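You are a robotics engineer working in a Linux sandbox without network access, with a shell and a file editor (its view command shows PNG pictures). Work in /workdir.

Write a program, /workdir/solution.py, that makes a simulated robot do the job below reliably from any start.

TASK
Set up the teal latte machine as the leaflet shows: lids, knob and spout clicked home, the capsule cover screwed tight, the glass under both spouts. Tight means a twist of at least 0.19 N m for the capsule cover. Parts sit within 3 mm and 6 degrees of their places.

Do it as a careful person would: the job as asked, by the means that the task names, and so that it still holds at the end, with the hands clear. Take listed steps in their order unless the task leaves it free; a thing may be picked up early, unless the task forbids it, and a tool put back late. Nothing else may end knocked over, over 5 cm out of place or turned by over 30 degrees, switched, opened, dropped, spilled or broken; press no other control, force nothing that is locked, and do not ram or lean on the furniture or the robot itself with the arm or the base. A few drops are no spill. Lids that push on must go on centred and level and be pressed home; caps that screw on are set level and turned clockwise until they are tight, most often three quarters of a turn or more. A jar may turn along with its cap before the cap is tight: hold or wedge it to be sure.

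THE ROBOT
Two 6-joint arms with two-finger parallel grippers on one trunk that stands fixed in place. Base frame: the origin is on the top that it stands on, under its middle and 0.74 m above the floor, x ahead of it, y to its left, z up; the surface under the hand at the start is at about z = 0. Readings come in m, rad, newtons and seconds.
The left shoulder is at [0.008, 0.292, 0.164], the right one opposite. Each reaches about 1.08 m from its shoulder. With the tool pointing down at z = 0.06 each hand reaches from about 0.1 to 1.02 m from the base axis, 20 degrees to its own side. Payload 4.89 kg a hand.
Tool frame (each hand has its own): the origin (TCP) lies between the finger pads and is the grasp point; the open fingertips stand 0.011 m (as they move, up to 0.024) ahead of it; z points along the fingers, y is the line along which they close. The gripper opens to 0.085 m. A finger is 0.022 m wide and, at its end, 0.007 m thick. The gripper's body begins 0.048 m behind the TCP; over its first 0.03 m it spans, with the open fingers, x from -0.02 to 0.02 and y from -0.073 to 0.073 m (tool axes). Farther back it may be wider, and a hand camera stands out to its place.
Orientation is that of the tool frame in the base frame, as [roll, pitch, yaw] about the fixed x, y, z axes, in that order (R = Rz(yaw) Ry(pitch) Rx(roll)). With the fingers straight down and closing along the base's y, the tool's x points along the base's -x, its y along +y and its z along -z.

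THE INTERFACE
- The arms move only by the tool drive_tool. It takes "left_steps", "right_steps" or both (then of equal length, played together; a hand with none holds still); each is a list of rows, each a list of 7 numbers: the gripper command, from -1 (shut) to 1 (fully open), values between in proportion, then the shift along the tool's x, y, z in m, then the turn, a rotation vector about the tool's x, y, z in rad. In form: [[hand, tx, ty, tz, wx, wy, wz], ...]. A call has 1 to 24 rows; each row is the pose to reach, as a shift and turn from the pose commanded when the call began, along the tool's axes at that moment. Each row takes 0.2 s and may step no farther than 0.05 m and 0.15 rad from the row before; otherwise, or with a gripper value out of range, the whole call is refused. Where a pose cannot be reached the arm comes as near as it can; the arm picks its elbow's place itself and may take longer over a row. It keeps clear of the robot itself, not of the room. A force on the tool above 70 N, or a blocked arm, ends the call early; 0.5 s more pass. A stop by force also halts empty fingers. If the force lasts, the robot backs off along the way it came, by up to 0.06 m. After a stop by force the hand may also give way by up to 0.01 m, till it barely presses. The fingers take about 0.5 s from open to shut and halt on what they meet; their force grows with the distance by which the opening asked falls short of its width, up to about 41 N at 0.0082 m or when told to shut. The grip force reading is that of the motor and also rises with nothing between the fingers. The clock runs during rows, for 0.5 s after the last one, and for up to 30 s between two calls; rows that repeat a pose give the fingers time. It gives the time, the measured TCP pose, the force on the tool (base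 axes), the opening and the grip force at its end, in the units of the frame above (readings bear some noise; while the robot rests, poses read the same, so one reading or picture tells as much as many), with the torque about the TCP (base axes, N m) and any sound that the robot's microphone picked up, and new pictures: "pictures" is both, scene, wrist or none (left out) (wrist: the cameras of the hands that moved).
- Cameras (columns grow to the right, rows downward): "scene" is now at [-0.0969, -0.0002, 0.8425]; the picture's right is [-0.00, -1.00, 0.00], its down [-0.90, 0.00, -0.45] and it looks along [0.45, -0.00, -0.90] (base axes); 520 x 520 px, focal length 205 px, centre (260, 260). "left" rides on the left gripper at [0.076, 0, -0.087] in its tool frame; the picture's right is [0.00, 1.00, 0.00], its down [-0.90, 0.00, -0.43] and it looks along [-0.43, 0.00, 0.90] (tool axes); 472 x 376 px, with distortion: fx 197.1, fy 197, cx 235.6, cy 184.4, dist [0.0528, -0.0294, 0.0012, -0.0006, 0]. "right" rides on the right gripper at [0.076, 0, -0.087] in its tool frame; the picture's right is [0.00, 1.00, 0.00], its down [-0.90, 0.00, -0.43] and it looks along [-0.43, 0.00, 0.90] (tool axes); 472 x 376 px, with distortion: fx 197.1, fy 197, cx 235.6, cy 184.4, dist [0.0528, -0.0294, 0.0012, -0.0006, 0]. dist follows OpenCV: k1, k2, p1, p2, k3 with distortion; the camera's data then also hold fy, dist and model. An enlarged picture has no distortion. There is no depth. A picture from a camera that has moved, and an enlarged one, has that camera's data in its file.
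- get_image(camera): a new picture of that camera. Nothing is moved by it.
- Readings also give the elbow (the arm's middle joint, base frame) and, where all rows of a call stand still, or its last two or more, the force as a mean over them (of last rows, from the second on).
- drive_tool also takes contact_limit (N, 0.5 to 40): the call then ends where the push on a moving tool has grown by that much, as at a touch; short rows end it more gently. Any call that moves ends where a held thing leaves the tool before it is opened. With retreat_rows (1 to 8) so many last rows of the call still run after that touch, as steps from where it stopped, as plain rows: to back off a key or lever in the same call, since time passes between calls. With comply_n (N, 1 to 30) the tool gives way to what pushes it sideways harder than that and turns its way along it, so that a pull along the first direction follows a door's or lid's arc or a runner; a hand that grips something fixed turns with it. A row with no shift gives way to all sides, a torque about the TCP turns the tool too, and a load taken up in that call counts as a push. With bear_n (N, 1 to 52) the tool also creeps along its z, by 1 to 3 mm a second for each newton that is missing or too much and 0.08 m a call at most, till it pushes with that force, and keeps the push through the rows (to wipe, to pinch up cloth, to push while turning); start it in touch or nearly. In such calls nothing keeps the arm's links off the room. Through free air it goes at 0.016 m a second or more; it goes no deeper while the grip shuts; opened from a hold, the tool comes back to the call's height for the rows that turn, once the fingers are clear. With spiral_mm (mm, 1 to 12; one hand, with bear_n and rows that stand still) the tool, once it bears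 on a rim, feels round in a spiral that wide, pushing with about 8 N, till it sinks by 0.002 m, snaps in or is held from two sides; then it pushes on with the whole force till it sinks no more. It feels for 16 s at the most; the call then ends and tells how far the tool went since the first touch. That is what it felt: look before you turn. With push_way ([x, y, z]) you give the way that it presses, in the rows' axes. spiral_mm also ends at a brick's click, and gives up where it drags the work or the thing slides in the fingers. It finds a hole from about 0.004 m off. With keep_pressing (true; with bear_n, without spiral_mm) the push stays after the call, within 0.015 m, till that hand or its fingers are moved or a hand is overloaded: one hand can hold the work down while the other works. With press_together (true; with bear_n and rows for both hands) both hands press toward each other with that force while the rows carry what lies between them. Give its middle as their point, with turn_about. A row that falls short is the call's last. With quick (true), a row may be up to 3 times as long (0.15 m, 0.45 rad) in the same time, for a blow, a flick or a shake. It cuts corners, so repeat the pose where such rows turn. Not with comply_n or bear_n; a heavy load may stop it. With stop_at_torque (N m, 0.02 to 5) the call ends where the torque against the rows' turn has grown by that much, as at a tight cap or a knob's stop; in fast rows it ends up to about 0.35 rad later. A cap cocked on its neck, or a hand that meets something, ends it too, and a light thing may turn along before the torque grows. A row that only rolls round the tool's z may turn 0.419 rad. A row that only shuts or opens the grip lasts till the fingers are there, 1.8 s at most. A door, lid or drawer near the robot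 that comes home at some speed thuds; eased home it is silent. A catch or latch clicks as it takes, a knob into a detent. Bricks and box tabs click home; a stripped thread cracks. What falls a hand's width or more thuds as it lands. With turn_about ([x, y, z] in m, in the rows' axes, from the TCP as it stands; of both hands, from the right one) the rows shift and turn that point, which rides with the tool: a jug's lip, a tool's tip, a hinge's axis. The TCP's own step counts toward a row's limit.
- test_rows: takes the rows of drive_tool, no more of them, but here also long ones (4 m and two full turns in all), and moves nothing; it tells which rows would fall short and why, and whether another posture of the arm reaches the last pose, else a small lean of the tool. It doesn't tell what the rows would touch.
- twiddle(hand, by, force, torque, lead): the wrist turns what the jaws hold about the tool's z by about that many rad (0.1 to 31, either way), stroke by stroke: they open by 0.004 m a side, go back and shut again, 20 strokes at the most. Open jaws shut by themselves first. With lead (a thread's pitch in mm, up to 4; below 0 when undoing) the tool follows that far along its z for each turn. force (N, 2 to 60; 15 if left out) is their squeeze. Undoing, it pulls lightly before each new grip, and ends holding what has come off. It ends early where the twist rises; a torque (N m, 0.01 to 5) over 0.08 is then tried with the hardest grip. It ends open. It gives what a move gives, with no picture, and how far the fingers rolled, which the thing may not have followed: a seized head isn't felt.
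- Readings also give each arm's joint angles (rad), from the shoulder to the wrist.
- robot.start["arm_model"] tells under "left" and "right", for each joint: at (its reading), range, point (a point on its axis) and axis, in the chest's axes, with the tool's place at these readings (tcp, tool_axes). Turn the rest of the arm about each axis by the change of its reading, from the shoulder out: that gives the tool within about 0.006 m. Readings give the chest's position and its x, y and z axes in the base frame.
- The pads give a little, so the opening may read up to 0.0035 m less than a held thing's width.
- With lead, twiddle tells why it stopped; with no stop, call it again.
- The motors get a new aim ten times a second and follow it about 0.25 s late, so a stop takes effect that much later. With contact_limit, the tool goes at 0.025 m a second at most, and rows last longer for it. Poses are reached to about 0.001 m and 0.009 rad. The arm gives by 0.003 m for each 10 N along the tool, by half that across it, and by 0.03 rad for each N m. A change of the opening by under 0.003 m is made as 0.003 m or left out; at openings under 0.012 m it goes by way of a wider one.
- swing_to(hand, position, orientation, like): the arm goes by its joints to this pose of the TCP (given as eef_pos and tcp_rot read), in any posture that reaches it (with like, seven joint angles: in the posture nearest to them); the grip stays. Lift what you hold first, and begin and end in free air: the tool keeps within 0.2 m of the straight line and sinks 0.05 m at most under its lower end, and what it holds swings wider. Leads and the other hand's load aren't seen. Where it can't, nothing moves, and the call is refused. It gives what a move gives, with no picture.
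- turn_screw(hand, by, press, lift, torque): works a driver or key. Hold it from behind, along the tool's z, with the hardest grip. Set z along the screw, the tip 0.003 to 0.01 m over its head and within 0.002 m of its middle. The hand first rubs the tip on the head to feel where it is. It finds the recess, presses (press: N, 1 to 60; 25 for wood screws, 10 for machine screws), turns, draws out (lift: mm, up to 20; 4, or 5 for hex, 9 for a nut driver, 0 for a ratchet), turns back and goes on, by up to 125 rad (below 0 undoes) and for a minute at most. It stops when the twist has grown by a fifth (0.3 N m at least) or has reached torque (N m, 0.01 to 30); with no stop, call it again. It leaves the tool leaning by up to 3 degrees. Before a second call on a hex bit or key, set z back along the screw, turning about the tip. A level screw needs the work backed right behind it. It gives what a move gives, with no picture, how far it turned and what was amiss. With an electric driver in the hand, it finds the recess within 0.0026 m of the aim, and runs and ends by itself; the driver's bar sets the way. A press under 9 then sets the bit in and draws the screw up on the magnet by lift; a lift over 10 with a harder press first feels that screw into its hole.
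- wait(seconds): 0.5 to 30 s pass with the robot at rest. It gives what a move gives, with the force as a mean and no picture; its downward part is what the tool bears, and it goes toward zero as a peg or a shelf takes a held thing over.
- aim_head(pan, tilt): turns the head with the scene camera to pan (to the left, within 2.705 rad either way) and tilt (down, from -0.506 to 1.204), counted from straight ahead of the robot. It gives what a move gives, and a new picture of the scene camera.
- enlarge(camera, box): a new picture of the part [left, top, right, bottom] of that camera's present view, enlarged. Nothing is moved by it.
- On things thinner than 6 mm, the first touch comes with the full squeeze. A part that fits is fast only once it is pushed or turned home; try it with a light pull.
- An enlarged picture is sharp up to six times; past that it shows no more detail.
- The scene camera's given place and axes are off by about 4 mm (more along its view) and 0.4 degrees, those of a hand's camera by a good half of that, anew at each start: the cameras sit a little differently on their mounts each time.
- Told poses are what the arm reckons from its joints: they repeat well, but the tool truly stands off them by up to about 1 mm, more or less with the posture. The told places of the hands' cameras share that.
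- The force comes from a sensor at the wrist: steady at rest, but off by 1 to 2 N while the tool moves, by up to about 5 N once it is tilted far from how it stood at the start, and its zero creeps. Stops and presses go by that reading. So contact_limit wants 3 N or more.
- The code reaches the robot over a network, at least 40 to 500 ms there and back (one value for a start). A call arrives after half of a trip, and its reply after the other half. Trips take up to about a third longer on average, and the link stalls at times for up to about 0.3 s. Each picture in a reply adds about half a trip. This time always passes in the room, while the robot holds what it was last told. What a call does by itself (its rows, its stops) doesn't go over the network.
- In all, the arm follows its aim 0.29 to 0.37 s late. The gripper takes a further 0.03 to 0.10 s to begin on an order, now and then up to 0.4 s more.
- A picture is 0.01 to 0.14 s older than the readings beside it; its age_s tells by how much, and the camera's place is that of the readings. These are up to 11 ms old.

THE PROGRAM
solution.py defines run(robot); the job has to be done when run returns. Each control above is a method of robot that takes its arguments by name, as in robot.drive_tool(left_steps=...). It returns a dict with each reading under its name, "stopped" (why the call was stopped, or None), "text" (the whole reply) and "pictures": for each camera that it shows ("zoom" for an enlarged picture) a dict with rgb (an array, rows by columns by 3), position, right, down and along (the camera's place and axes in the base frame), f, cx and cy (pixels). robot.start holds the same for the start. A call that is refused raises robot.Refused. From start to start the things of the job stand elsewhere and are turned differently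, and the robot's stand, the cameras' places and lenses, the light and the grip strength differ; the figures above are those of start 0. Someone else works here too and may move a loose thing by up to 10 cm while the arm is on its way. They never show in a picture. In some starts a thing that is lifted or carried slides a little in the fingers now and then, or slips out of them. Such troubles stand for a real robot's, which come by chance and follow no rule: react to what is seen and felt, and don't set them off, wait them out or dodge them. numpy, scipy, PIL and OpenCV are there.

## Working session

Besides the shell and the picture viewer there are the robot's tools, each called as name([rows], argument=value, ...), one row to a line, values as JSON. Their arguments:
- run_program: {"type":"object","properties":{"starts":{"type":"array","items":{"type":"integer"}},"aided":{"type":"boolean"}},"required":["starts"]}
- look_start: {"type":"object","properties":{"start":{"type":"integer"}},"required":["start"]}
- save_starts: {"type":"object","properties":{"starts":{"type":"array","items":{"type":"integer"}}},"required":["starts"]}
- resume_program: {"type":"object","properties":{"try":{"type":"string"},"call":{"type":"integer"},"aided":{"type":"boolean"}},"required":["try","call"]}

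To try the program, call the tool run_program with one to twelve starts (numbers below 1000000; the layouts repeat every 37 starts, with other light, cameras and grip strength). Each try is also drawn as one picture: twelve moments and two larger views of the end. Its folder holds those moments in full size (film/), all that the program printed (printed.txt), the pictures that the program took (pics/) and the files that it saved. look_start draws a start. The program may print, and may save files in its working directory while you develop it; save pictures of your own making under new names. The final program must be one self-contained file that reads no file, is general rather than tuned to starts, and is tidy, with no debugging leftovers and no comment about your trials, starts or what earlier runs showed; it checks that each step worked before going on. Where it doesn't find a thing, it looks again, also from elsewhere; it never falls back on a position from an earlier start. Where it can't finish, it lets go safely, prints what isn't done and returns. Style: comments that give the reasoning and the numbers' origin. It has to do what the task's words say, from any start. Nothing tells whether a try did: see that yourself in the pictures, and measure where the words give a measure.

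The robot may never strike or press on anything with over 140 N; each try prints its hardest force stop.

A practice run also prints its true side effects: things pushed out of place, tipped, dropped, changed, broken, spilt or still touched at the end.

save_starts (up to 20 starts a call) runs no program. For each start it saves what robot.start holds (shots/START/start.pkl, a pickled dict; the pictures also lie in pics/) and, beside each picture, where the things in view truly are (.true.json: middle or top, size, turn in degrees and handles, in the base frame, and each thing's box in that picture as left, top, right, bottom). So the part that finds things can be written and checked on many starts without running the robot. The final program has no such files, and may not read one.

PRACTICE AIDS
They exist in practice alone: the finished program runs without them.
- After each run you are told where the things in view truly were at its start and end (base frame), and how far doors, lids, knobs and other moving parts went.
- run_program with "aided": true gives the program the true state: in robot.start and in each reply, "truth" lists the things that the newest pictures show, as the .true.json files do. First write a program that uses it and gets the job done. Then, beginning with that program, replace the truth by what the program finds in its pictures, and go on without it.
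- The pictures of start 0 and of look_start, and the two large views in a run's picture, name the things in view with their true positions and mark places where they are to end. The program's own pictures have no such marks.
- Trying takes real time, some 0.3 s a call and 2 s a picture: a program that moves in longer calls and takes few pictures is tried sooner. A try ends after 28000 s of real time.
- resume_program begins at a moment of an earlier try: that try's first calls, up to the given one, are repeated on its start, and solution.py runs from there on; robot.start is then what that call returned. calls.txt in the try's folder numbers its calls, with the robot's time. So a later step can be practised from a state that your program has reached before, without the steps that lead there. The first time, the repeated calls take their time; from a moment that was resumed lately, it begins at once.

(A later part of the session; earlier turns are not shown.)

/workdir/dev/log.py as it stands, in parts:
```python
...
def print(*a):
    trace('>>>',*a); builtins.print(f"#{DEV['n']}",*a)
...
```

```bash
cd /workdir && cat src/j_job.py
```

```text
# ---------------------------------------------------------------- the job

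# Where a part lands on its seat's rim, it is tried at these offsets (m), in steps smaller than the tightest fit.
# The fingers centre it between them, so it is likelier to be off along the pads (x).
PECKS = sorted(((.9 * MM * (i + j % 2 / 2), .8 * MM * j) for i in range(-5, 5) for j in range(-3, 4)),
               key=lambda peck: math.hypot(peck[0] / 1.6, peck[1]))[:40]


class Job(Surveyor):

    # --- measuring

    def measure(self, hand, part, afresh=False):
        """Put a loose part's place right by a close look, or give it up if it isn't there."""
        pose = self.places[part]
        view = self.look(hand, apply(pose, part.shape.hull))
        view.places = without(self.places, part)
        # The tube, where it stands just in front of the lens, hides a whole part.
        if visible(view, part.shape, pose) < .2:
            return
        if afresh:
            # From some sides it can't be told which way a lying part's mouth points.
            lying = [attitude for attitude in self.attitudes([part]) if fallen(attitude[1])]
            _, _, self.places[part] = identify(view, lying, (part, pose))
            if lean_of(inv(pose) @ self.places[part]) > 30 * DEG:
                raise Trouble(f'the {part.name} lies otherwise than it seemed')
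        self.places[part], met = locate(view, part, pose)
        # The earlier look was good to 4 mm. A part that has been moved may still fit with some of its edges.
        if met < .45 or norm((middle_of(part, self.places[part]) - middle_of(part, pose))[:3, 3]) > 8 * MM:
            self.lose(part, pose)
            raise Trouble(f'the {part.name} does not show where it was')

    def measure_load(self, hand):
        """See how the load sits in the fingers, where it may have slid. If the picture doesn't tell, touch will."""
        part, pose = hand.load[0], hand.load_pose
        view = self.look(hand, apply(pose, part.shape.hull), .02)
        pads = hand.pose @ shift(z=fingertip(hand.width) - 7 * MM)
        found, met = seek(view, part.shape, pose, BY_ITS_HEAD if part in IN_BLOCK else IN_HAND, pads)
        if met > .4 and visible(view, part.shape, pose) > .5:
            hand.load = part, inv(hand.pose) @ found

    def close_in(self, view, parts, pose):
        """Put a pose on the machine right by fitting the machine and these parts on it, as one body."""
        seen = inv(view.pose) @ pose
        terms = [(view, thing.shape, lambda x, there=inv(pose) @ self.places[thing]: seen @ nudge(x) @ there)
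                 for thing in (MACHINE, *parts)]
        # A recess has edges only 3 mm apart in the picture, so a plain fit may settle on the wrong one.
        plain = fit(terms, AS_A_WHOLE, (5, 3, 2, 1.2, .8, .8))
        rivals = [fit(terms, AS_A_WHOLE, (2, 1.2, .8, .8), start)
                  for start in hunt(view, MACHINE.shape, self.places[MACHINE], 2 * AS_A_WHOLE, pose)[:3]]
        x, met = max([plain] + rivals, key=lambda result: result[1] + .02 * (result is plain))
        # If the machine has been found anew in this very step, it is this picture that is poor.
        if met < .4 and not self.failures[MACHINE, len(self.seated)]:
            self.failures[MACHINE, len(self.seated)] += 1
            self.lose(MACHINE, self.places[MACHINE])
            raise Trouble('the machine does not show where it was')
        return pose @ nudge(x)

    def measure_seat(self, hand, part):
        """The seat as this camera sees it from here.

        The load is measured from the same place, so the errors of camera and arm cancel out.
        """
        host = self.places[part.host]
        reach = max(part.radius + .015, .045)
        mouth = apply(host @ part.seat, [(x, y, part.depth) for x in (-reach, reach) for y in (-reach, reach)])
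        view = self.look(hand, mouth, 0)
        # By itself a dark or a clear host can mislead.
        host = self.close_in(view, self.seated, host)
        closer, met = seek(view, part.host.shape, host, WITH_PLAY, host @ part.seat, doubt=.25)
        return self.seat_of(part, closer if met > SEEN else host)

    def measure_grid(self, view):
        """The grid's pose in the frame of its place on the machine, and the share of its edges met."""
        home = self.close_in(view, [part for part in self.seated if part not in (TRAY, GRID)], self.places[GRID])
        # The tray can only slide outwards. The grid's slots repeat every 9.5 mm.
        found, met = max((seek(view, GRID.shape, home @ shift(y=-out), JOLTED, home @ shift(0, -out, .01))
                          for out in (0, .0095, .019)), key=lambda result: result[1])
        return inv(home) @ found, met

    def measure_hole(self, hand, part, spot):
        """The hole in which a part is to wait: its own seat, if the spot lies that high, or else that in the block."""
        if spot[2, 3] > BLOCK.height:
            return self.measure_seat(hand, part)
        self.measure(hand, BLOCK)
        return self.places[BLOCK] @ IN_BLOCK[part]

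    # --- taking

    def grasp(self, plan):
        part, hand, width, pose = plan.part, plan.hand, plan.grip.width, self.places[plan.part]
        self.idle(self.other(hand), [plan.rest])
        self.travel(hand, hover(part, pose, plan.tool))
        self.jaws(hand, opened(width))
        self.measure(hand, part, afresh=fallen(pose) and lies_flat(part, pose))
        goal = self.places[part] @ plan.tool
        self.go(hand, hover(part, self.places[part], plan.tool))
        reply = self.line(hand, goal, contact_limit=5)
        # The lowest grips leave only a millimetre under the fingers, so a touch at the very end is the bench.
        if norm(hand.pose[:3, 3] - goal[:3, 3]) > 3 * MM:
            # Where the robot won't come so near to itself, the same grip would only fail again.
            self.failures[hand, plan.grip] += 2 * ('out of reach' in reply['text'])
            self.lose(part, self.places[part])
            raise Trouble(f'the fingers did not get down to the {part.name}')
        # Someone may have moved it meanwhile, so the last look comes just before the fingers shut.
        self.measure(hand, part)
        pose = self.places[part]
        self.settle(hand, pose @ plan.tool, within=.4 * MM)
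        # The capsule is thin and gets half the squeeze.
        self.jaws(hand, width - (4 * MM if part is CAPSULE else 10 * MM))
        if not hand.opening + MM < hand.width < width + 2 * MM:
            self.jaws(hand, opened(width))
            self.lose(part, pose)
            raise Trouble(f'the fingers did not meet the {part.name}')
        hand.load = part, inv(hand.pose) @ self.places.pop(part)

    def take(self, plan):
        self.grasp(plan)
        self.go(plan.hand, hover(plan.part, plan.hand.load_pose, plan.tool), .012)
        self.measure_load(plan.hand)

    # --- placing

    def set_down(self, hand, spot):
        """Lower the load onto this spot of the bench till it touches, or into the hole there, and let go."""
        part = hand.load[0]
        self.travel(hand, hand.carrying_to(self.way_in(part, spot)[0]), .05)
        self.measure_load(hand)
        if on_bench(part, spot):
            self.go(hand, hand.carrying_to(raised(spot, 8 * MM)), 8 * MM, contact_limit=5)
            self.line(hand, hand.carrying_to(raised(spot, -.02)), 2 * MM, contact_limit=4)
        else:
            spot = standing(*self.measure_hole(hand, part, spot)[:2, 3], yaw_of(spot), spot[2, 3])
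            self.insert(hand, part, spot)
        pose = kept_level(part, spot, hand.load_pose)
        try:
            self.let_go(hand)
        finally:
            self.places[part] = pose
            # What is laid on its side may roll or tip, and has to be found anew.
            if fallen(pose) or part in self.dropped:
                self.dropped.add(part)
                self.lose(part, pose)

    def put(self, plan):
        part, hand = plan.part, plan.hand
        self.idle(self.other(hand), [plan.rest])
        # The machine may have been moved meanwhile, by up to 0.1 m.
        self.travel(hand, hand.carrying_to(self.way_in(part, self.seat_of(part) @ plan.spin)[0]), .11)
        self.measure_load(hand)
        goal = self.measure_seat(hand, part) @ plan.spin
        if part is GLASS:
            # It has only millimetres to spare over the grid's edge, and may have slid down in the fingers.
            self.go(hand, hand.carrying_to(self.way_in(part, goal)[0]), contact_limit=5)
        self.insert(hand, part, goal)
        try:
            if part is COVER:
                self.screw(hand)
            elif part.catch and plan.grip in part.grips:
                # The pads hold some 25 N along them before they slide.
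                self.press(hand, 18)
        finally:
            # Whatever goes wrong now, a pull at the part would take its host along.
            self.let_go(hand)
        self.places[part] = goal
        self.finish(hand, part, shift(*self.places[MACHINE][:3, 1] * TRAY_OUT * (part is TRAY)) @ goal)

    def finish(self, hand, part, home):
        """Bring a part that has entered its seat to this pose, and check it."""
        if part is TRAY:
            self.slide_tray(hand)
        elif part.catch and part is not COVER and not self.fast:
            # The spout may swing as the fingers let go, and once it has clicked it can't be turned any more.
            if part is SPOUT:
                self.check(hand, part, home, pressed=False)
            self.press_with_fingertips(hand, part)
        self.places[part] = home
        found = self.check(hand, part, home)
        # What looks the same turned by half counts as unturned, since further seats go by its axes.
        seat = self.places[part.host] @ part.seat
        self.places[part] = seat @ turn(z=yaw_of(inv(seat) @ found) * (part is COVER))
        self.seated.append(part)
        self.shaken |= bool(part.catch)

    def put_right(self):
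        """A click can jolt the tray and the grid, which lie loose. Push the tray back, or else refit the grid."""
        free = [hand for hand in self.handiest(self.places[GRID]) if not hand.load]
        for pushed in (False, True):
            if not (view := self.close_look(GRID, self.places[GRID], .03, closer=True)):
                return
            off, met = self.measure_grid(view)
            # The grid has 1 mm of play in the tray, so at 2 mm the tray may be at its limit.
            near = np.abs(off[:2, 3]).max() < (2.5 if pushed else 2) * MM
            if met > SEEN and near and off[2, 3] < 1.5 * MM and lean_of(off) < 2.5 * DEG:
                self.shaken = False
                return
            if pushed:
                break
            # A grid that rides on the tray's rim may lie some 4 mm farther in than the tray.
            out = np.clip(4 * MM - off[1, 3], 4 * MM, TRAY_OUT) if met > SEEN else TRAY_OUT
            if hands := [hand for hand in free if self.tray_push(hand, self.places, out)]:
                self.retire(self.other(hands[0]))
                self.slide_tray(hands[0], out)
            elif any(self.tray_push(hand, without(self.places, *self.loose(self.places)), out) for hand in self.hands):
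                # What stands in the way, or fills the hand that is needed, will be gone in its turn.
                return
            else:
                break
        if len(free) == 2 and self.failures[GRID, TRAY] < 4:
            self.failures[GRID, TRAY] += 1
            self.seated.remove(GRID)
            self.places[GRID] = self.places[GRID] @ off
            if met < SEEN:
                self.dropped.add(GRID)
                self.lose(GRID, self.places[GRID])
            raise Trouble('the drip grid has come out of the tray')

    def insert(self, hand, part, goal):
        """Lower the load till it lies in its seat, or on its catch. Where it meets the rim, try beside."""
        def entered():
            """The glass just stands on the grid. Other parts must be about halfway from rim to catch."""
            slack = np.clip(.4 * (part.depth - part.catch), 2 * MM, 5 * MM) if part.depth else 5 * MM
            return hand.load_pose[2, 3] - goal[2, 3] < part.catch + slack

        # A push far from the pads would tip the part in the fingers; a thin stem may rub as it goes in.
        limit = 7 if part in (TUBE, KNOB, SPOUT) and np.hypot(*inv(hand.load[1])[:2, 3]) < .035 else 4
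        for peck in PECKS[:1] * 2 + PECKS[1:] * bool(part.depth):
            _, entry, there = self.way_in(part, shift(*apply(turn(z=hand.pads_yaw), (*peck, 0))) @ goal)
            self.go(hand, hand.carrying_to(entry), 8 * MM, contact_limit=5)
            self.settle(hand, hand.carrying_to(entry), hand.load[1][:3, 3])
            self.line(hand, hand.carrying_to(raised(there, -3 * MM)), 1.5 * MM, contact_limit=limit)
            if not entered():
                self.measure_load(hand)
            if entered():
                return
            self.go(hand, raised(hand.pose, entry[2, 3] - hand.load_pose[2, 3]), 5 * MM)
        raise Trouble(f'the {part.name} does not go into its seat')

    def press(self, hand, force):
        """Push down till there is a click or this force. The arm gives, so that 3 mm add 7 N."""
        start, free, asked = hand.pose, hand.force[2], 0
        while not self.fast and hand.force[2] - free < force and asked < (force / 2 + 3) * MM:
            asked += 3 * MM
            if self.drive(hand, [raised(hand.pose, -k * MM) for k in (1, 2, 3, 3, 3)])['stopped']:
                return
        if asked:
            # Rows count from the pose that was asked for: this only takes the strain off the arm.
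            self.line(hand, raised(hand.pose, asked - (start[2, 3] - hand.pose[2, 3])), 4 * MM)

    def press_with_fingertips(self, hand, part):
        """Push a part home from above, with more than the 45 N that the stiffest catch takes."""
        way = self.fingertip_press(hand, part)
        if way is None:
            raise Trouble(f'no room to press the {part.name} home')
        self.jaws(hand, 0)
        self.travel(hand, way[0])
        for _ in range(2):
            self.go(hand, raised(way[1], 6 * MM), contact_limit=5)
            self.line(hand, raised(way[1], -4 * MM), 1.5 * MM, contact_limit=4)
            self.press(hand, 50)
            self.go(hand, way[0])
            if self.fast:
                return

    def screw(self, hand):
        """Turn the cover till it is tight: 0.3 N m, half as much again as is asked for."""
        rolled = 0
        for _ in range(4):
            text = self.call('twiddle', hand=hand.side, by=6.3, force=25, torque=.3, lead=2)['text']
            rolled += float(re.search(r'rolled: ([-\d.]+)', text)[1])
            if 'torque asked' in text:
                break
        self.fast = 'torque asked' in text and rolled > 1.5 * math.pi
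        if not self.fast:
            # Tight after less than three quarters of a turn, it sits cocked; never tight, it has missed the thread.
            self.call('twiddle', hand=hand.side, by=-min(rolled, 9) - 2, force=25, lead=-2)
            raise Trouble('the capsule cover has not run down its thread')

    def let_go(self, hand):
        if hand.load:
            self.places[hand.load[0]], hand.load = hand.load_pose, None
        self.jaws(hand, opened(hand.width + MM))
        self.go(hand, backed(hand.pose), .012)

    def slide_tray(self, hand, out=TRAY_OUT):
        way = self.tray_push(hand, self.places, out)
        if way is None:
            raise Trouble('no room to push the drip tray in')
        above, before, home = way
        self.jaws(hand, 0)
        self.travel(hand, above)
        self.go(hand, before, contact_limit=5)
        self.line(hand, between(before, home, 1 + 4 * MM / (out + PLAY)), 2.5 * MM, contact_limit=5)
        self.go(hand, before)
        self.go(hand, above)

    def check(self, hand, part, goal, pressed=True):
        """See that a part has stayed in its seat, if need be by a second look from elsewhere. Gives its pose."""
        # Shut fingers hide much of it.
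        if hand.opening < .01 and self.space(hand).gaps(hand.joints, .085)[0] > 3 * MM:
            self.jaws(hand, .085)
        # The cover's handle may have come to point anywhere.
        spins = part.turns[:12] if part is COVER else [np.eye(4)]
        goal = goal if pressed else raised(goal, part.catch)
        view = self.look(hand, apply(goal, part.shape.hull))
        for again in (False, True):
            view = again and self.go_and_see(hand, part, goal, .012, distance=.25) or view
            pose = max((goal @ spin for spin in spins), key=lambda pose: refit(view, part.shape, pose, LET_GO[0])[1])
            found, met = seek(view, part.shape, pose, LET_GO, middle_of(part, pose), doubt=.08)
            off = inv(goal) @ found
            # Without a click, only its height can tell that a part is past its catch. The cover has to be tight.
            past = not (part.catch and pressed) or part is not COVER and off[2, 3] < part.catch / 2
            askew = lean_of(off) if len(part.turns) > 2 else norm(rotvec(off))
            placed = met > .4 and norm(off[:2, 3]) < 2.4 * MM and abs(off[2, 3]) < 3 * MM and askew < 4.5 * DEG
            if placed and (past or self.fast):
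                return found
        if self.fast:
            print(f'The {part.name} is fast, but the pictures do not show it squarely in its place.')
            return found
        self.places[part] = found
        if met < SEEN:
            self.lose(part, goal)
        raise Trouble(f'the {part.name} does not sit in its place')

    # --- the whole job

    def back_off(self):
        """Bring a hand that is among things out into free air: up, back along itself, or out of the bay."""
        for hand in self.hands:
            space = self.space(hand)
            here = space.gaps(hand.joints, hand.width, hand.load)[0]
            if here < .015 or hand.pose[2, 3] < .12:
                lines = [chain([hand.pose, shift(*length * way) @ hand.pose], 5)[1:]
                         for way in (UP, -hand.pose[:3, 2], np.array([-1, 0, .03])) for length in (.07, .03)]
                gaps = np.array([space.gaps(hand.solve(line), hand.width, hand.load) for line in lines])
                merits = np.where(gaps.min(1) > min(here, 0) - 2 * MM, gaps.sum(1), -np.inf)
                if np.isfinite(merits.max()):
                    self.line(hand, lines[merits.argmax()][-1], .01, contact_limit=10)

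    def choose(self, part):
        """The plan that puts a part in, or that makes way for it; if need be, with both arms out of the way."""
        for _ in range(2):
            if plan := self.plan(part) or self.detour(part):
                return plan
            self.retire(*self.hands)
        return None

    def home_of(self, part):
        """Where a part that has entered its seat, and is not held, has to end; or None."""
        for spin in part.turns if part in self.places else ():
            seat = self.places[part.host] @ part.seat
            x, y, z = apply(inv(seat), self.places[part][:3, 3])
            if (abs(x) < 4 * MM and -4 * MM - TRAY_OUT * (part is TRAY) < y < 4 * MM and z < part.catch + 3 * MM
                    and norm(rotvec(inv(seat @ spin) @ self.places[part])) < 10 * DEG):
                return seat @ spin
        return None

    def hand_on(self, plan, tries):
        """Bring a load to where it was to go, by what is known now; or else set it down, to be taken afresh."""
        onward = self.plan(plan.part, plan.spot, plan) if tries < (4 if plan.part in IN_BLOCK else 2) else None
        if onward and onward.spot is None:
            self.put(onward)
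        elif onward:
            self.idle(self.other(plan.hand), [onward.rest])
            self.set_down(plan.hand, onward.spot @ onward.spin)
        elif (spot := self.parking(plan.hand)) is not None:
            self.set_down(plan.hand, spot)
        else:
            self.retire(*self.hands)
            raise Trouble(f'no room to set the {plan.part.name} down')

    def install(self, part):
        """Take a part to its seat and bring it home, setting aside what is in the way.

        If the grid turns out to have left its place, that comes first, and this part is left for later.
        """
        plan, tries, troubles, troubled, self.fast = None, 0, 0, False, False
        for _ in range(30):
            try:
                if troubled:
                    self.back_off()
                troubled = False
                self.survey(part)
                if self.shaken and GRID in self.seated:
                    self.put_right()
                if plan and plan.hand.load:
                    self.hand_on(plan, tries)
                # What will not go home at the second time is taken out and put in afresh.
                elif plan and (home := self.home_of(part)) is not None and (self.fast or tries < 2):
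                    self.finish(plan.hand, part, home)
                else:
                    plan, tries = self.choose(part), 0
                    if not plan:
                        break
                    self.take(plan)
            except Trouble as trouble:
                print(f'Trouble: {trouble}.')
                troubled, tries, troubles = True, tries + 1, troubles + 1
                if plan:
                    self.failures.update([(plan.hand, plan.grip), (plan.hand, plan.part)])
                if troubles > 12 or max(self.failures[MACHINE], self.failures[part]) > 2:
                    break
            if self.unfitted()[:1] != [part]:
                return
        raise Trouble(f'the {part.name} could not be fitted')

    def wind_up(self):
        """Set down what is still held, and bring the hands clear."""
        self.wary |= bool(self.missing())
        for hand in sorted(self.hands, key=lambda hand: not hand.load):
            try:
                self.back_off()
                if hand.load and (spot := self.parking(hand)) is not None:
                    self.set_down(hand, spot)
                self.retire(hand)
            except Trouble as trouble:
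                print(f'Trouble: {trouble}.')


def run(robot):
    job = Job(robot)
    try:
        while job.unfitted():
            job.install(job.unfitted()[0])
    except Exception as trouble:
        # Whatever the reason, the hands must not be left holding something, or among the things.
        print(f'Giving up: {trouble}.')
    job.wind_up()
    left = ', '.join(part.name for part in job.unfitted())
    print(f'Not fitted: {left}.' if left else 'The latte machine is set up.')
    if job.shaken:
        print('The drip tray and the grid may have slid out of place.')
```

```bash
cd /workdir && cat src/h_plan.py
```

```text
# --------------------------------------------------------------- planning

# rest: the idle arm's joints. tool: the pose, in the part's frame, of the grip as it is turned for taking.
# spot: where on the bench the part goes (None: into its seat), spin: how it is turned there.
Plan = namedtuple('Plan', 'cost part hand rest grip tool spot spin')

# Room between each finger and a part, on the way to it and from it.
PLAY = 6 * MM
# The tray is let into its bay this far out, so that the fingers stay in front of the machine.
TRAY_OUT = 26 * MM
# An idle arm holds its hand high: (pan in degrees towards the middle, lift, elbow).
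RESTS = np.array([(pan * DEG, lift, elbow, lift + elbow, math.pi / 2, 0) for pan, lift, elbow in
                  ((0, -.25, 1.7), (0, -.7, 1.95), (-25, -.25, 1.7), (-25, -.7, 1.95), (20, -.15, 1.55),
                   (25, -.7, 1.95), (0, -.15, 1.35), (0, -1.05, 2.05), (25, -1.05, 2.05), (50, -1.05, 2.05),
                   (20, .15, .9), (45, -.1, 1.), (45, .25, .75), (45, -.4, 1.1), (60, -.05, .75), (60, .3, .5),
                   (75, 0, .6))])


def opened(width):
    return min(.085, width + 2 * PLAY)


def chain(corners, count):
    """Poses along the straight lines between these."""
    return [corners[0]] + [between(a, b, k / count) for a, b in zip(corners, corners[1:]) for k in range(1, count + 1)]


def hover(part, pose, tool):
    """The tool above its grip on a part, with the fingertips 35 mm higher than the part."""
    tool = pose @ tool
    # The way down runs along the pads, which stand aslant on a part that leans.
    way = UP - tool[2, 1] * tool[:3, 1]
    height = part.shape.heights(pose)[1] + .035 - apply(tool, (0, 0, fingertip(.085)))[2]
    return shift(*way * height / way[2]) @ tool


def backed(tool):
    """The tool drawn back so far that its fingers are clear of what they held."""
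    return tool @ shift(z=-.05)


class Planner(Cell):
    """Works out which hand takes a part, how, and what has to make way first."""

    def __init__(self, robot):
        super().__init__(robot)
        self.failures = Counter()

    def loose(self, places):
        return {part: places[part] for part in PARTS if part in places and part not in self.seated + list(IN_BLOCK)}

    def seat_of(self, part, host=None):
        """Where the hand lets go of a part, by its host's place or by this pose of the host."""
        seat = (self.places[part.host] if host is None else host) @ part.seat
        return seat @ shift(y=-TRAY_OUT) if part is TRAY else seat

    def way_in(self, part, goal):
        """A part's poses on its way to a goal: where it is looked at, just before it enters, and there."""
        def off(front, height):
            return shift(*self.places.get(MACHINE, goal)[:3, :3] @ (0, -front, height)) @ goal

        if on_bench(part, goal):
            return [raised(goal, .04), raised(goal, 4 * MM), goal]
        if part is GLASS:
            # It slides in from the front, sinking as it goes: the milk spout passes only 5 mm over its rim.
            return [off(.08, 4.5 * MM), off(0, 2 * MM), goal]
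        # The hand is too tall to lift the grid straight over the tray, under the machine's head.
        return [off(.02 * (part is GRID), part.depth + .035), off(0, part.depth + 3 * MM), goal]

    def tray_push(self, hand, places, out=TRAY_OUT):
        """The shut fingers' poses above the tray that stands this far out, before it, and where it is home; or None."""
        machine, fingers = self.places[MACHINE], hand_balls(0)[0]
        ways = []
        for lean, spin in itertools.product((12, 17, 22), (0, 45, -45, 90, -90)):
            tool = tool_at((3 * MM, 0, .018), 90 * DEG, lean * DEG, 0) @ turn(z=spin * DEG)
            middles = apply(tool, fingers[:, :3])
            foremost = (middles[:, 1] + fingers[:, 3])[middles[:, 2] < .032].max()
            ways.append([machine @ shift(0, -.082 - foremost - front, height) @ tool
                         for front, height in ((out + PLAY, .05), (out + PLAY, 0), (0, 0))])
        pushed = [TRAY, GRID] if GRID in self.seated else [TRAY]
        space = Space(hand, without(places, *pushed), self.other(hand), None)
        gaps = space.line_gaps([chain(way, 3) for way in ways], 0)
        return ways[gaps.argmax()] if gaps.max() > 3 * MM else None

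    def fingertip_press(self, hand, part):
        """The shut fingers' poses above a part's top and on it; or None."""
        top, ways = apply(self.places[part], (0, 0, part.height)), []
        for tilt, yaw in itertools.product((0, 12, -12, 25, -25), range(0, 360, 30)):
            # A tilted hand presses with the lower corner of its pads, 11 mm off their middle.
            tool = tool_at(top, yaw * DEG, tilt * DEG, 0) @ shift(x=-11 * MM * np.sign(tilt))
            ways.append([raised(tool, .03), tool])
        gaps = Space(hand, without(self.places, part), self.other(hand), self.other(hand).joints).line_gaps(ways, 0)
        costs = np.arange(len(ways)) // 12 + .2 * np.abs(hand.solve([way[0] for way in ways]) - hand.joints).sum(1)
        costs = np.where(gaps > 3 * MM, costs + .01 / np.maximum(gaps, 1e-4), np.inf)
        return ways[costs.argmin()] if np.isfinite(costs.min()) else None

    def rests(self, hand):
        """The postures in which this arm may idle, its present one first."""
        rests = RESTS[self.space(hand, beside=False).gaps(RESTS, .085, hand.load) > .012]
        return sorted(rests, key=lambda rest: np.abs(rest - hand.joints).max() > .05) or [hand.joints]

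    def options(self, part, pose, grips, places, line):
        """For each hand and each grip that has room along line(tool): the cost, the part's turn, and the line.

        'pose' is where the part is when it is taken or let go.
        """
        spaces = {hand: Space(hand, without(places, part), self.other(hand), None) for hand in self.hands}
        # The fingers come from above, and they close level on a part that has fallen flat.
        out, slope = {}, .1 if fallen(pose) and lies_flat(part, pose) else .6
        for grip in grips:
            rises = [(pose @ spin @ grip.tool)[2] for spin in part.turns]
            spins = [spin for spin, rise in zip(part.turns, rises) if rise[2] < -.3 and abs(rise[1]) < slope]
            lines = [line(spin @ grip.tool) for spin in spins]
            for hand in self.hands if lines else ():
                gaps = spaces[hand].line_gaps(lines, opened(grip.width))
                pan, _, elbow, _, _, roll = hand.solve([poses[-1] for poses in lines]).T
                strain = (.15 * np.abs(roll) + 3 * np.maximum(np.abs(elbow - 1.7) - .7, 0)
                          + 1.5 * np.maximum(pan - .8, 0))
                costs = np.where(gaps > 2.5 * MM, .02 / np.maximum(gaps, 1e-4) + strain, np.inf)
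                best = costs.argmin()
                if np.isfinite(costs[best]):
                    out[hand, grip] = costs[best], spins[best], lines[best]
        return out

    def takes(self, part, places):
        pose = places[part]
        return self.options(part, pose, part.fallen_grips if fallen(pose) else part.grips, places,
                            lambda tool: chain([hover(part, pose, tool), pose @ tool], 3))

    def puts(self, part, goal, places, takes):
        """The options for bringing a part to a goal, among these pairs of a hand and a grip."""
        way = chain(self.way_in(part, goal), 3)
        hulls = np.array([apply(pose, part.shape.hull) for pose in way])
        if clearance(hulls, self.loose(without(places, part))).min() < 4 * MM:
            return {}
        if not on_bench(part, goal):
            # The cover is turned about the tool's axis, and a push across that axis bends the wrist.
            steepest = 0 if part is COVER else 15 if part.catch and part not in IN_BLOCK else 90
            hands = [hand for hand in self.hands if part is not TRAY or self.tray_push(hand, places)]
            takes = [(hand, grip) for hand, grip in takes if hand in hands and grip.tilt <= steepest]
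        out = self.options(part, goal, dict.fromkeys(grip for _, grip in takes), places,
                           lambda tool: [pose @ tool for pose in way] + [backed(goal @ tool)])
        return {pair: out[pair] for pair in takes if pair in out}

    def plan(self, part, spot=None, taken=None):
        """The best way to bring a part to this spot, or else to its seat; or None.

        It is taken from its place, unless it has been taken by an earlier plan.
        """
        goal = self.seat_of(part) if spot is None else spot
        takes = ({(taken.hand, taken.grip): (0, taken.tool @ inv(taken.grip.tool), [taken.hand.pose])} if taken
                 else self.takes(part, self.places))
        plans, beside = [], {}
        for (hand, grip), put in self.puts(part, goal, self.places, takes).items():
            if hand not in beside:
                other = self.other(hand)
                beside[hand] = [(rest, Space(hand, {}, other, rest)) for rest in self.rests(other)]
            take = takes[hand, grip]
            cost = take[0] + put[0] + grip.cost + self.failures[hand, grip] ** 2 + self.failures[hand, part]
            joints = hand.solve(take[2] + put[2])
            clear = ((order, rest) for order, (rest, space) in enumerate(beside[hand])
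                     if space.gaps(joints, .085).min() > 5 * MM)
            plans += [Plan(cost + .3 * order, part, hand, rest, grip, take[1] @ grip.tool, spot, put[1] @ inv(take[1]))
                      for order, rest in itertools.islice(clear, 2)]
        feasible = []
        for plan in sorted(plans, key=lambda plan: plan.cost)[:8]:
            hand = plan.hand
            above, entry = hand.solve([takes[hand, plan.grip][2][0],
                                       self.way_in(part, goal @ plan.spin)[0] @ plan.tool])
            there, back = (Space(hand, places, self.other(hand), plan.rest)
                           for places in (self.places, without(self.places, part)))
            way = back.route(above, entry, plan.grip.width, (part, inv(plan.tool)))
            if way is not None and (taken or there.route(hand.joints, above, .085) is not None):
                # A load that slips from high up may land anyhow, so 0.1 m of height count like 15 degrees of tilt.
                heights = carried(hand.links(way)[0], inv(plan.tool)[None, :3, 3])[..., 2]
                feasible.append(plan._replace(cost=plan.cost + 10 * heights.max()))
            if len(feasible) > 3:
                break
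        return min(feasible, key=lambda plan: plan.cost, default=None)

    def spots(self, part, here, rest):
        """Poses in which a part may wait on the bench in this rest, the roomiest and those nearest to 'here' first."""
        if part in IN_BLOCK and not fallen(rest):
            # It can't stand, but in a hole. In its own, with its arm swung past the knob, the spout has most room.
            for yaw in (140, 133, 147) if part is SPOUT and part.host in self.seated else ():
                yield raised(self.seat_of(part), part.catch) @ turn(z=yaw * DEG)
            for yaw in range(0, 360, 45) if BLOCK in self.places else ():
                yield self.places[BLOCK] @ shift(*IN_BLOCK[part][:3, 3]) @ turn(z=yaw * DEG)
            return
        radius = np.hypot(*apply(rest, part.shape.hull)[:, :2].T).max()
        points = np.array([(x, y, .01) for x in np.arange(.1, .53, .02) for y in np.arange(-.44, .47, .02)])
        room = clearance(points, without(self.places, part, BENCH)) - radius
        for hand in self.hands:
            # The shoulder sweeps 0.22 m round the arm's foot.
            room = np.minimum(room, np.hypot(*(points - hand.base * hand.mirror)[:, :2].T) - .2 - radius / 2)
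        # The lane in front of the bay stays free for the tray, the grid and the glass.
        machine = self.places.get(MACHINE, np.eye(4))
        u, v = apply(inv(machine), points)[:, :2].T
        room = np.minimum(room, np.maximum(np.abs(u) - .06, -v - .17) - radius)
        away = np.hypot(*(points - here[:3, 3])[:, :2].T)
        merit = np.minimum(room, .07) - .04 * away
        yaws = (0, 90, 45, -45, 180, -90, 135, -135)[:8 if fallen(rest) else 4 if len(part.turns) < 3 else 1]
        for _ in range(8):
            best = points[merit.argmax()]
            if room[merit.argmax()] < .015:
                return
            for yaw in yaws:
                yield standing(*best[:2], yaw_of(machine) + yaw * DEG) @ rest
            merit[np.hypot(*(points - best)[:, :2].T) < .07] = -1

    def aside(self, part, helps, rest=np.eye(4)):
        """A plan that sets a loose part down on a free spot where it helps; or None."""
        takes = self.takes(part, self.places)
        # The spot decides which grips can serve, so those that have failed before are tried last.
        for failed in sorted({self.failures[pair] for pair in takes}):
            pairs = [pair for pair in takes if self.failures[pair] == failed]
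            for spot in self.spots(part, self.places[part], rest):
                if self.puts(part, spot, self.places, pairs) and helps({**self.places, part: spot}):
                    if plan := self.plan(part, spot):
                        return plan
        return None

    def parking(self, hand):
        """A pose on the bench at which this hand can set down what it holds; or None."""
        part, held = hand.load[0], (hand, Grip(inv(hand.load[1]), hand.width, 0, 0))
        # If it fits none of its rests, it is let down as it hangs from upright fingers.
        hanging = turn(y=math.pi) @ hand.load[1]
        hanging = raised(hanging, max(-part.shape.heights(hanging)[0], fingertip(hand.width)))
        for rest in [np.eye(4), *(rest for rest, _ in part.falls), hanging]:
            for spot in self.spots(part, hand.load_pose, rest):
                for _, spin, _ in self.puts(part, spot, self.places, [held]).values():
                    if self.route(hand, hand.solve(hand.carrying_to(self.way_in(part, spot @ spin)[0]))[0]) is not None:
                        return spot @ spin
        return None

    def reaches(self, part, goal, places):
        """Whether one grip serves both to take a part and to bring it to a goal."""
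        return bool(self.puts(part, goal, places, self.takes(part, places)))

    def supposing(self, places):
        supposed = copy.copy(self)
        supposed.places = places
        return supposed

    def righting(self, part, twice=True):
        """A plan that turns a fallen part towards its feet, or else lays it where that can be done; or None."""
        def onward(places):
            return self.supposing(places).plan(part) or self.supposing(places).righting(part, False)

        lean = lean_of(self.places[part])
        for rest in sorted([np.eye(4)] + [rest for rest, _ in part.falls], key=lean_of):
            if lean_of(rest) < lean - .1:
                plan = self.aside(part, bool, rest)
            else:
                plan = twice and lean_of(rest) < max(lean, 90 * DEG) + .1 and self.aside(part, onward, rest)
            if plan:
                return plan
        return None

    def detour(self, part):
        """A plan for a move to a free spot that brings this part nearer to its seat; or None.

        The part itself may wait there, turned for a better grip, or what stands in its way.
        """
        goal = self.seat_of(part)

        def direct(places):
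            return self.reaches(part, goal, places)

        def by_a_spot(places):
            return bool(self.takes(part, places)
                        and self.puts(part, goal, places, list(itertools.product(self.hands, part.grips))))

        movable = not fallen(self.places[part]) and part not in IN_BLOCK and by_a_spot(self.places)
        if fallen(self.places[part]):
            plan = self.righting(part)
        else:
            plan = movable and self.aside(part, lambda places: self.supposing(places).plan(part))
        if plan:
            return plan
        # What is in the way shows when the loose parts are put back, the farthest first, on a bare bench.
        loose = self.loose(without(self.places, part))
        places, blocking = without(self.places, *loose), []
        works = direct if direct(places) else by_a_spot
        ends = np.array([self.places[part][:2, 3], goal[:2, 3]])
        nearest = sorted(loose, key=lambda other: np.hypot(*(ends - loose[other][:2, 3]).T).min())
        for other in nearest[::-1] if works(places) else ():
            if works({**places, other: loose[other]}):
                places[other] = loose[other]
            else:
                blocking.insert(0, other)
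        # If those are hemmed in themselves, their neighbours go first.
        for other in blocking + [other for other in nearest[:4] if blocking and other not in blocking]:
            if plan := self.aside(other, lambda after: works({**places, other: after[other]})):
                return plan
        # Else it is at least brought to where there are more ways to take it.
        ways = len(self.takes(part, self.places))
        return self.aside(part, lambda after: len(self.takes(part, after)) > ways + 1) if movable else None
```

```bash
cd /workdir && cat src/f_arm.py; cat tools/build.py; cat tools/dv.py
```

```text
# ------------------------------------------------------------------- arms

class Arm:
    """The kinematics of one arm, elbow up, with the lengths of robot.start['arm_model'].

    The left arm is the mirror image of the right one, so both are worked out as a right arm.
    """
    UPPER, FORE, SHOULDER, ASIDE, WRIST, TOOL = .425, .392, .164, .134, .1, .2421
    # The joints' ranges less a reserve, and off the stretched elbow and the flat wrist, where small steps
    # of the tool ask for large ones of the joints. A tighter elbow would fold the wrist onto the shoulder.
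    LOW = np.array([-2.9, -1.6, .3, -1.05, .4, -2.97])
    HIGH = np.array([2.9, 1.9, 2.74, 4.65, 2.74, 2.97])
    # Radii of the balls of links(): column, shoulder, upper arm, elbow, forearm, wrist.
    RADII = np.repeat([.078, .066, .058, .066, .048, .05], [3, 3, 6, 4, 6, 8])
    # Towards things, each long link counts as thick all along as the housings at its ends.
    BULK = np.maximum(RADII, np.repeat([0, .086, 0, .082, 0, .076, 0], [4, 1, 1, 6, 3, 8, 7]))

    def __init__(self, base):
        self.mirror = np.array([1., -np.sign(base[1]), 1.])
        self.base = np.array([base[0], -abs(base[1]), self.SHOULDER])
        # The balls are rough, so the links keep this much more away from things.
        self.margin = 3 * MM

    @staticmethod
    def _plane(pan):
        return np.c_[np.cos(pan), np.sin(pan), 0 * pan], np.c_[-np.sin(pan), np.cos(pan), 0 * pan]

    def solve(self, poses):
        """Joint angles for each of these tool poses; NaN where there are none."""
        poses = np.reshape(poses, (-1, 4, 4))
        x, z, tcp = (poses[:, :3, k] * self.mirror for k in (0, 2, 3))
        wrist = tcp - self.TOOL * z - self.base
        with np.errstate(invalid='ignore'):
            pan = np.arctan2(wrist[:, 1], wrist[:, 0]) - np.arcsin(self.ASIDE / np.hypot(*wrist[:, :2].T))
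            ahead, side = self._plane(pan)
            link = unit(np.cross(z, side))
            end = wrist - self.WRIST * link
            far, high = (end * ahead).sum(1), end[:, 2]
            elbow = np.arccos((far ** 2 + high ** 2 - self.UPPER ** 2 - self.FORE ** 2) / (2 * self.UPPER * self.FORE))
            lift = np.arctan2(far, high) - np.arctan2(self.FORE * np.sin(elbow), self.UPPER + self.FORE * np.cos(elbow))
            pitch = lift + elbow + math.pi / 2 - np.arctan2((link * ahead).sum(1), link[:, 2])
            roll = np.arctan2((x * np.cross(link, z)).sum(1), -(x * link).sum(1))
            joints = np.c_[pan, lift, elbow, wrap(pitch - 1.8) + 1.8, np.arccos((z * side).sum(1)), roll]
        joints[~((joints > self.LOW) & (joints < self.HIGH)).all(1)] = np.nan
        return joints

    def links(self, joints):
        """The tool poses, and the middles of the balls that fill the links, for these joints."""
        pan, lift, elbow, pitch, swing, roll = np.reshape(joints, (-1, 6)).T
        ahead, side = self._plane(pan)

        def leaning(angle):
            return np.sin(angle)[:, None] * ahead + np.cos(angle)[:, None] * UP

        upper, fore = self.UPPER * leaning(lift), self.FORE * leaning(lift + elbow)
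        link = leaning(lift + elbow + math.pi / 2 - pitch)
        z = np.cos(swing)[:, None] * side + np.sin(swing)[:, None] * np.cross(side, link)
        x = np.sin(roll)[:, None] * np.cross(link, z) - np.cos(roll)[:, None] * link
        end = upper + fore + self.ASIDE * side
        wrist = end + self.WRIST * link
        balls = ([0 * side + UP * d for d in (-.13, -.06, .01)] + [side * d for d in (.07, .138, .158)]
                 + [upper * k / 7 + .138 * side for k in range(1, 7)]
                 + [upper + side * d for d in (.158, .11, .06, .01)]
                 + [upper + fore * k / 7 + .007 * side for k in range(1, 7)]
                 + [end - side * d for d in (.127, .09, .05)] + [end + link * d for d in (-.02, .04)]
                 + [wrist + z * d for d in (-.02, .02, .05)])
        poses = np.tile(np.eye(4), (len(pan), 1, 1))
        x, z = x * self.mirror, z * self.mirror
        poses[:, :3] = np.dstack([x, np.cross(z, x), z, (self.base + wrist) * self.mirror + self.TOOL * z])
        return poses, (self.base + np.stack(balls, 1)) * self.mirror


def carried(poses, points):
    """These points of the tool frame, for each of the poses."""
    return points[:, :3] @ poses[:, :3, :3].transpose(0, 2, 1) + poses[:, None, :3, 3]


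def block_gaps(points, frame, size):
    """Distance from each point to a block with rounded upright corners; negative inside."""
    local = np.abs((points - frame[:3, 3]) @ frame[:3, :3]) - size[:3]
    x, y, z = local[..., 0] + size[3], local[..., 1] + size[3], local[..., 2]
    side = np.hypot(np.maximum(x, 0), np.maximum(y, 0)) + np.minimum(np.maximum(x, y), 0) - size[3]
    return np.hypot(np.maximum(side, 0), np.maximum(z, 0)) + np.minimum(np.maximum(side, z), 0)


def blocks_of(places):
    return [(pose @ frame, size) for thing, pose in places.items() for frame, size in thing.shape.blocks]


def clearance(points, places):
    """Distance from each point to the nearest of these things."""
    return np.min([np.ones(points.shape[:-1])] + [block_gaps(points, *block) for block in blocks_of(places)], axis=0)


def ball_gaps(middles, radii, others, other_radii):
    """The least gap between two sets of balls, for each row."""
    squares = ((middles ** 2).sum(-1)[..., None] + (others ** 2).sum(-1)[..., None, :]
               - 2 * middles @ np.swapaxes(others, -1, -2))
    return (np.sqrt(np.maximum(squares, 0)) - radii[:, None] - other_radii).min((-1, -2))


def small_steps(postures):
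    return np.vstack([np.linspace(a, b, 2 + int(np.abs(b - a).max() / .025)) for a, b in zip(postures, postures[1:])])


class Space:
    """The room that one arm has, among the things at their places and beside the other arm."""
    FAR = .05

    def __init__(self, arm, places, other, other_joints):
        """With other_joints None, the other arm counts only with its fixed column."""
        self.arm = arm
        self.blocks = blocks_of(places)
        poses, links = other.links(np.zeros(6) if other_joints is None else other_joints)
        body = hand_balls(.085)[1]
        count = 3 if other_joints is None else None
        self.other = np.vstack([links[0], carried(poses, body)[0], poses[0, :3, 3]])[:count]
        # The robot itself refuses to come close to its other arm.
        self.other_radii = np.r_[other.RADII, body[:, 3], .055][:count] + .02
        # The shoulder sweeps low round the column. No way leads past a tall thing that stands there.
        swings = np.arange(-100, 101) * .025
        shoulders = arm.links(np.outer(arm.joints[0] + swings, (1, 0, 0, 0, 0, 0)))[1][:, 3:6]
        gaps = (clearance(shoulders, places) - arm.BULK[3:6]).min(1)
        blocked = swings[gaps < min(6 * MM, gaps[100] - MM)]
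        self.pans = arm.joints[0] + np.r_[blocked[blocked < 0].max(initial=-9), blocked[blocked > 0].min(initial=9)]

    def gaps(self, joints, width, load=None, landing=False):
        """The least free distance (FAR at the most, -1 out of reach) in each posture.

        load is (part, its pose in the tool). In landing, the fingers may come down close to
        what lies under them.
        """
        joints = np.reshape(joints, (-1, 6))
        gaps = np.full(len(joints), -1.)
        valid = np.isfinite(joints).all(1) & (joints[:, 0] > self.pans[0]) & (joints[:, 0] < self.pans[1])
        if not valid.any():
            return gaps
        poses, links = self.arm.links(joints[valid])
        fingers, body = hand_balls(round(width, 3))
        if load:
            hull = apply(load[1], load[0].shape.hull)
            fingers = np.vstack([fingers, np.c_[hull, np.full(len(hull), 2 * MM)]])
        groups = [(links[:, 6:], self.arm.BULK[6:] + self.arm.margin, False),
                  (carried(poses, body), body[:, 3], False), (carried(poses, fingers), fingers[:, 3], landing)]
        least = np.minimum(self.FAR, ball_gaps(links[:, 6:], self.arm.RADII[6:] + 4 * MM, self.other, self.other_radii))
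        for middles, radii, lands in groups:
            centre, lowest = middles.mean(1), (middles[..., 2] - radii).min(1)
            extent = (np.linalg.norm(middles - centre[:, None], axis=2) + radii).max(1)
            for frame, size in self.blocks:
                rows = block_gaps(centre, frame, size) - extent < least
                if lands:
                    rows &= lowest < frame[2, 3] + np.abs(frame[2, :3]) @ size[:3] - MM
                if rows.any():
                    least[rows] = np.minimum(least[rows], (block_gaps(middles[rows], frame, size) - radii).min(1))
        for middles, radii, _ in groups[1:]:
            least = np.minimum(least, ball_gaps(middles, radii, self.other, self.other_radii))
            least = np.minimum(least, ball_gaps(middles, radii, links[:, :20], self.arm.RADII[:20] + .01))
        folded = ball_gaps(links[:, 22:], self.arm.RADII[22:], links[:, :12], self.arm.RADII[:12] + .022)
        gaps[valid] = np.minimum(least, folded)
        return gaps

    def line_gaps(self, lines, width):
        """The least gap along each of these chains of tool poses, which lead to a part or away from it."""
        joints = self.arm.solve(lines).reshape(len(lines), -1, 6)
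        # A jump of a joint means that the wrist would have to unwind on the way.
        joints[~(np.abs(np.diff(joints, axis=1)).max((1, 2), initial=0) < 1)] = np.nan
        return self.gaps(joints, width, landing=True).reshape(len(lines), -1).min(1)

    def route(self, start, goal, width, load=None, floor=0., patience=200):
        """Joint angles, in small steps, of a free way between two postures; or None.

        The lowest way straight over the things, and over the floor, comes first: a load that
        slips then falls least far.
        """
        ends = np.array([start, goal])
        tight = self.gaps(ends, width, load) - 1.5 * MM
        if not np.isfinite(ends).all() or tight[1] < -1.5 * MM:
            return None
        poses = self.arm.links(ends)[0]

        def free(postures):
            """Away from its ends a way keeps 20 mm clear of everything."""
            away = np.linalg.norm(self.arm.links(postures)[0][:, None, :3, 3] - poses[:, :3, 3], axis=2)
            needed = np.minimum(.02, (tight + .1 * np.maximum(away - .03, 0)).min(1))
            return self.gaps(postures, width, load) >= needed

        def climb(end, height):
            """The postures up from one end; a tilted hand may first draw back from under something."""
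            pose = poses[end]
            rise = max(0, height - pose[2, 3]) * UP
            back = -.05 * unit(pose[:3, 2] * (1, 1, 0)) + min(.02, rise[2]) * UP
            for first in (rise / 4, back):
                way = np.vstack([ends[end], self.arm.solve([shift(*first + (rise - first[2] * UP) * k / 3) @ pose
                                                            for k in range(4)])])
                if np.isfinite(way).all() and free(small_steps(way)).all():
                    return way
            return ends[end:end + 1]

        for height in np.arange(max(floor, poses[:, 2, 3].min()), .56, .04):
            way = small_steps([*climb(0, height), *climb(1, height)[::-1]])
            if free(way[::4]).all() and free(way).all():
                return way
        return self.roam([list(climb(end, .3)) for end in (0, 1)], free, patience)

    def roam(self, stems, free, patience):
        """Grow a tree of free ways from each stem, towards chance postures, till the two meet."""
        trees = [[stem[:k + 1] for k in range(len(stem))] for stem in stems]

        def grow(tree, target):
            way = min(tree, key=lambda way: norm((way[-1] - target) * (1, 1, 1, .5, .5, .2)))
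            steps = small_steps([way[-1], target])
            count = int(np.argmin(np.r_[free(steps), False]))
            if count == len(steps) or count > 4:
                tree.append(way + [steps[-1 if count == len(steps) else count - 3]])
            return count == len(steps)

        for attempt in range(patience):
            stray = CHANCE.normal(0, (.4, .35, .45, .25, .25, .6))
            # The wrist makes up for shoulder and elbow, so that the hand stays about as level as it is.
            stray[3] += stray[1] + stray[2]
            target = stems[0][-1] + (stems[1][-1] - stems[0][-1]) * CHANCE.uniform() + stray
            first, second = trees[::1 if attempt % 2 else -1]
            grow(first, np.clip(target, self.arm.LOW + .1, self.arm.HIGH - .1))
            if grow(second, first[-1][-1]):
                way, kept = trees[0][-1] + trees[1][-1][::-1], [0]
                while kept[-1] < len(way) - 1:
                    kept.append(next(k for k in range(len(way) - 1, kept[-1], -1)
                                     if k == kept[-1] + 1 or free(small_steps([way[kept[-1]], way[k]])).all()))
                return small_steps([way[k] for k in kept])
        return None
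import sys,glob
parts=sorted(glob.glob('/workdir/src/*.py'))+['/workdir/dev/%s.py'%n for n in sys.argv[1:]]
open('/workdir/solution.py','w').write(''.join(open(p).read() for p in parts))
compile(open('/workdir/solution.py').read(),'solution.py','exec')
print('built',sum(1 for _ in open('/workdir/solution.py')),'lines')
import sys,pickle,glob,os
sys.path.insert(0,'/workdir/tools')
for _f in sorted(glob.glob('/workdir/src/*.py')):
    exec(compile(open(_f).read(),_f,'exec'))
from mont import mont
from PIL import Image
np.set_printoptions(precision=2,suppress=True,linewidth=170)
def draw(view,items,scale=1,label='',reach=None):
    im=cv2.resize(view.rgb,None,fx=scale,fy=scale,interpolation=cv2.INTER_CUBIC).copy()
    for shape,seen in items:
        s,px,n,d,w=view.edges(shape,seen)
        for p in px:
            cv2.circle(im,tuple(np.round(((p+.5)*scale-.5)*8).astype(int)),6,(255,0,0),-1,cv2.LINE_AA,3)
    cv2.putText(im,label,(3,12),0,.42,(255,255,0),1,cv2.LINE_AA)
    return Image.fromarray(im)
exec(open('/workdir/dev/names.py').read())
BY_NAME={t.name:t for t in PARTS+[MACHINE,BLOCK,LEAFLET,ROOM,BENCH,MAST]}
def load_log(run):
    L=pickle.load(open(glob.glob(f'/workdir/runs/{run}*/log.pkl')[0],'rb'))
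    for p in L: p['rgb']=cv2.imdecode(p['rgb'],cv2.IMREAD_UNCHANGED)
    return L
class Fake:
    def __init__(s,i=0): s.start=pickle.load(open(f'/workdir/shots/{i}/start.pkl','rb'))
def job_at(p,start=0):
    j=Job(Fake(start)); j.places={BY_NAME[k]:v for k,v in p['places'].items()}
    for h in j.hands:
        d=p['hands'][h.side]; h.pose=d['pose']; h.joints=d['joints']; h.width=d['width']; h.camera.mount[:]=d['mount']; h.camera.on_carrier=d.get('on_carrier',h.camera.on_carrier); h.load=d['load'] and (BY_NAME[d['load'][0]],d['load'][1])
    j.seated=[BY_NAME[n] for n in p.get('seated',[])]
    j.dropped={BY_NAME[n] for n in p.get('dropped',[])}
    j.scene.mount[:]=p.get('scene_mount',0)
    if p['cam']=='scene': j.scene.on_carrier=Camera(p,np.eye(4)).on_carrier
    return j
def view_of(p,j=None):
    j=j or job_at(p); h=[h for h in j.hands if h.side==p['cam']]; h=h[0] if h else None
    return j,h,j.outlook(h,picture=p)
```

```bash
cd /workdir && cp solution.py data/solution_036.py && cat > solution.py <<'EOF'
import pickle
def run(robot):
    print(robot.start['text'])
    pickle.dump({k: v for k, v in robot.start.items() if k != 'pictures'}, open('state.pkl', 'wb'))
    r = robot.get_image(camera='scene')
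    r = robot.get_image(camera='right')
EOF
ls runs/036_start24 runs/036_start24/film
```

```text
runs/036_start24:
calls.txt
film
film.png
pics
printed.txt
solution.py

runs/036_start24/film:
00_0s.png
01_34s.png
02_60s.png
03_88s.png
04_124s.png
05_170s.png
06_234s.png
07_303s.png
08_409s.png
09_508s.png
10_631s.png
11_788s.png
```

resume_program(try="036_start24", call=401, aided=true)

```text
start 24: the program ran to its end; ended at 656 s after 2 calls; force stops 0; side effects: none; picture: runs/037_start24/film.png
truly, at the start (base frame, m): teal latte machine middle [0.408, -0.068, 0.092], turned -88.0 degrees; small drip tray middle [0.515, 0.286, 0.012], turned -86.0 degrees; drip grid middle [0.204, -0.214, 0.007], turned -7.0 degrees; tall water tank middle [0.19, -0.088, 0.07], turned 153.0 degrees; purple coffee capsule middle [0.116, -0.257, 0.013], turned 165.0 degrees; short milk container middle [0.51, -0.464, 0.048], turned 26.0 degrees; suction tube middle [0.335, -0.371, 0.069], turned -112.0 degrees; latte glass middle [0.171, 0.197, 0.038], turned 149.0 degrees; water tank lid middle [0.402, 0.164, 0.013], turned -180.0 degrees; capsule cover middle [0.209, 0.101, 0.023], turned 90.0 degrees; frothing lid middle [0.278, -0.487, 0.015], turned -38.0 degrees; froth knob middle [0.213, -0.009, 0.011], turned -172.0 degrees; milk spout middle [0.361, -0.304, 0.038], turned -112.0 degrees; leaflet middle [0.622, -0.07, 0.233], turned -91.0 degrees; letter d middle [0.443, -0.546, 0.038], turned -90.0 degrees; letter e middle [0.443, -0.592, 0.038], turned -90.0 degrees
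truly, at the end (base frame, m): teal latte machine middle [0.408, -0.068, 0.092], turned -88.0 degrees; small drip tray middle [0.362, -0.073, 0.02], turned 92.0 degrees; drip grid middle [0.362, -0.073, 0.033], turned 92.0 degrees; tall water tank middle [0.425, 0.023, 0.082], turned 92.0 degrees; purple coffee capsule middle [0.129, -0.346, 0.013], turned -68.0 degrees; short milk container middle [0.51, -0.464, 0.048], turned 26.0 degrees; suction tube middle [0.335, -0.371, 0.069], turned -112.0 degrees; latte glass middle [0.171, 0.197, 0.038], turned 149.0 degrees; water tank lid middle [0.425, 0.023, 0.159], turned 92.0 degrees; capsule cover middle [0.209, 0.101, 0.023], turned 90.0 degrees; frothing lid middle [0.278, -0.487, 0.015], turned -38.0 degrees; froth knob middle [0.213, -0.009, 0.011], turned -172.0 degrees; milk spout middle [0.361, -0.304, 0.038], turned -112.0 degrees; drying block middle [0.352, -0.328, 0.018], turned -112.0 degrees; letter h middle [0.387, -0.546, 0.038], turned -90.0 degrees; letter i middle [0.387, -0.592, 0.038], turned -90.0 degrees
time: 655.4
left_eef_pos: [0.4437, 0.2864, 0.381]
left_tcp_rot: [-3.14, -0.002, -3.134]
left_contact_force: [1.1, -0.7, 0.5]
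left_moment: [0.1, 0.15, 0.0]
left_gripper_width: 0.0228
left_finger_force: 0.1
left_joint angles: [-0.003, -0.251, 0.0, 1.7, 1.447, 1.569, 0.005]
left_elbow: [-0.0451, 0.4131, 0.5759]
right_eef_pos: [0.1523, -0.3267, 0.0808]
right_tcp_rot: [-2.555, 0.545, 1.689]
right_contact_force: [-0.4, 2.5, -0.1]
right_moment: [-0.22, -0.02, 0.25]
right_gripper_width: 0.0224
right_finger_force: 0.1
right_joint angles: [0.325, -0.239, 0.0, 2.527, 1.564, 1.887, 2.065]
right_elbow: [-0.0382, -0.445, 0.577]
right hand out of reach, approached as far as the arm can: row 1 (row 1: the arm would meet the robot's body; short by 0.003 m and 0.122 rad)
right joints allow a turn about the tool's z of: [0.873, -5.061]
chest position: [0.0001, -0.0001, 0.1639]
chest axes: [[1.0, 0.0, 0.0], [0.0, 1.0, 0.0], [0.0, 0.0, 1.0]]
head pan, tilt: [-0.169, 0.998]
```

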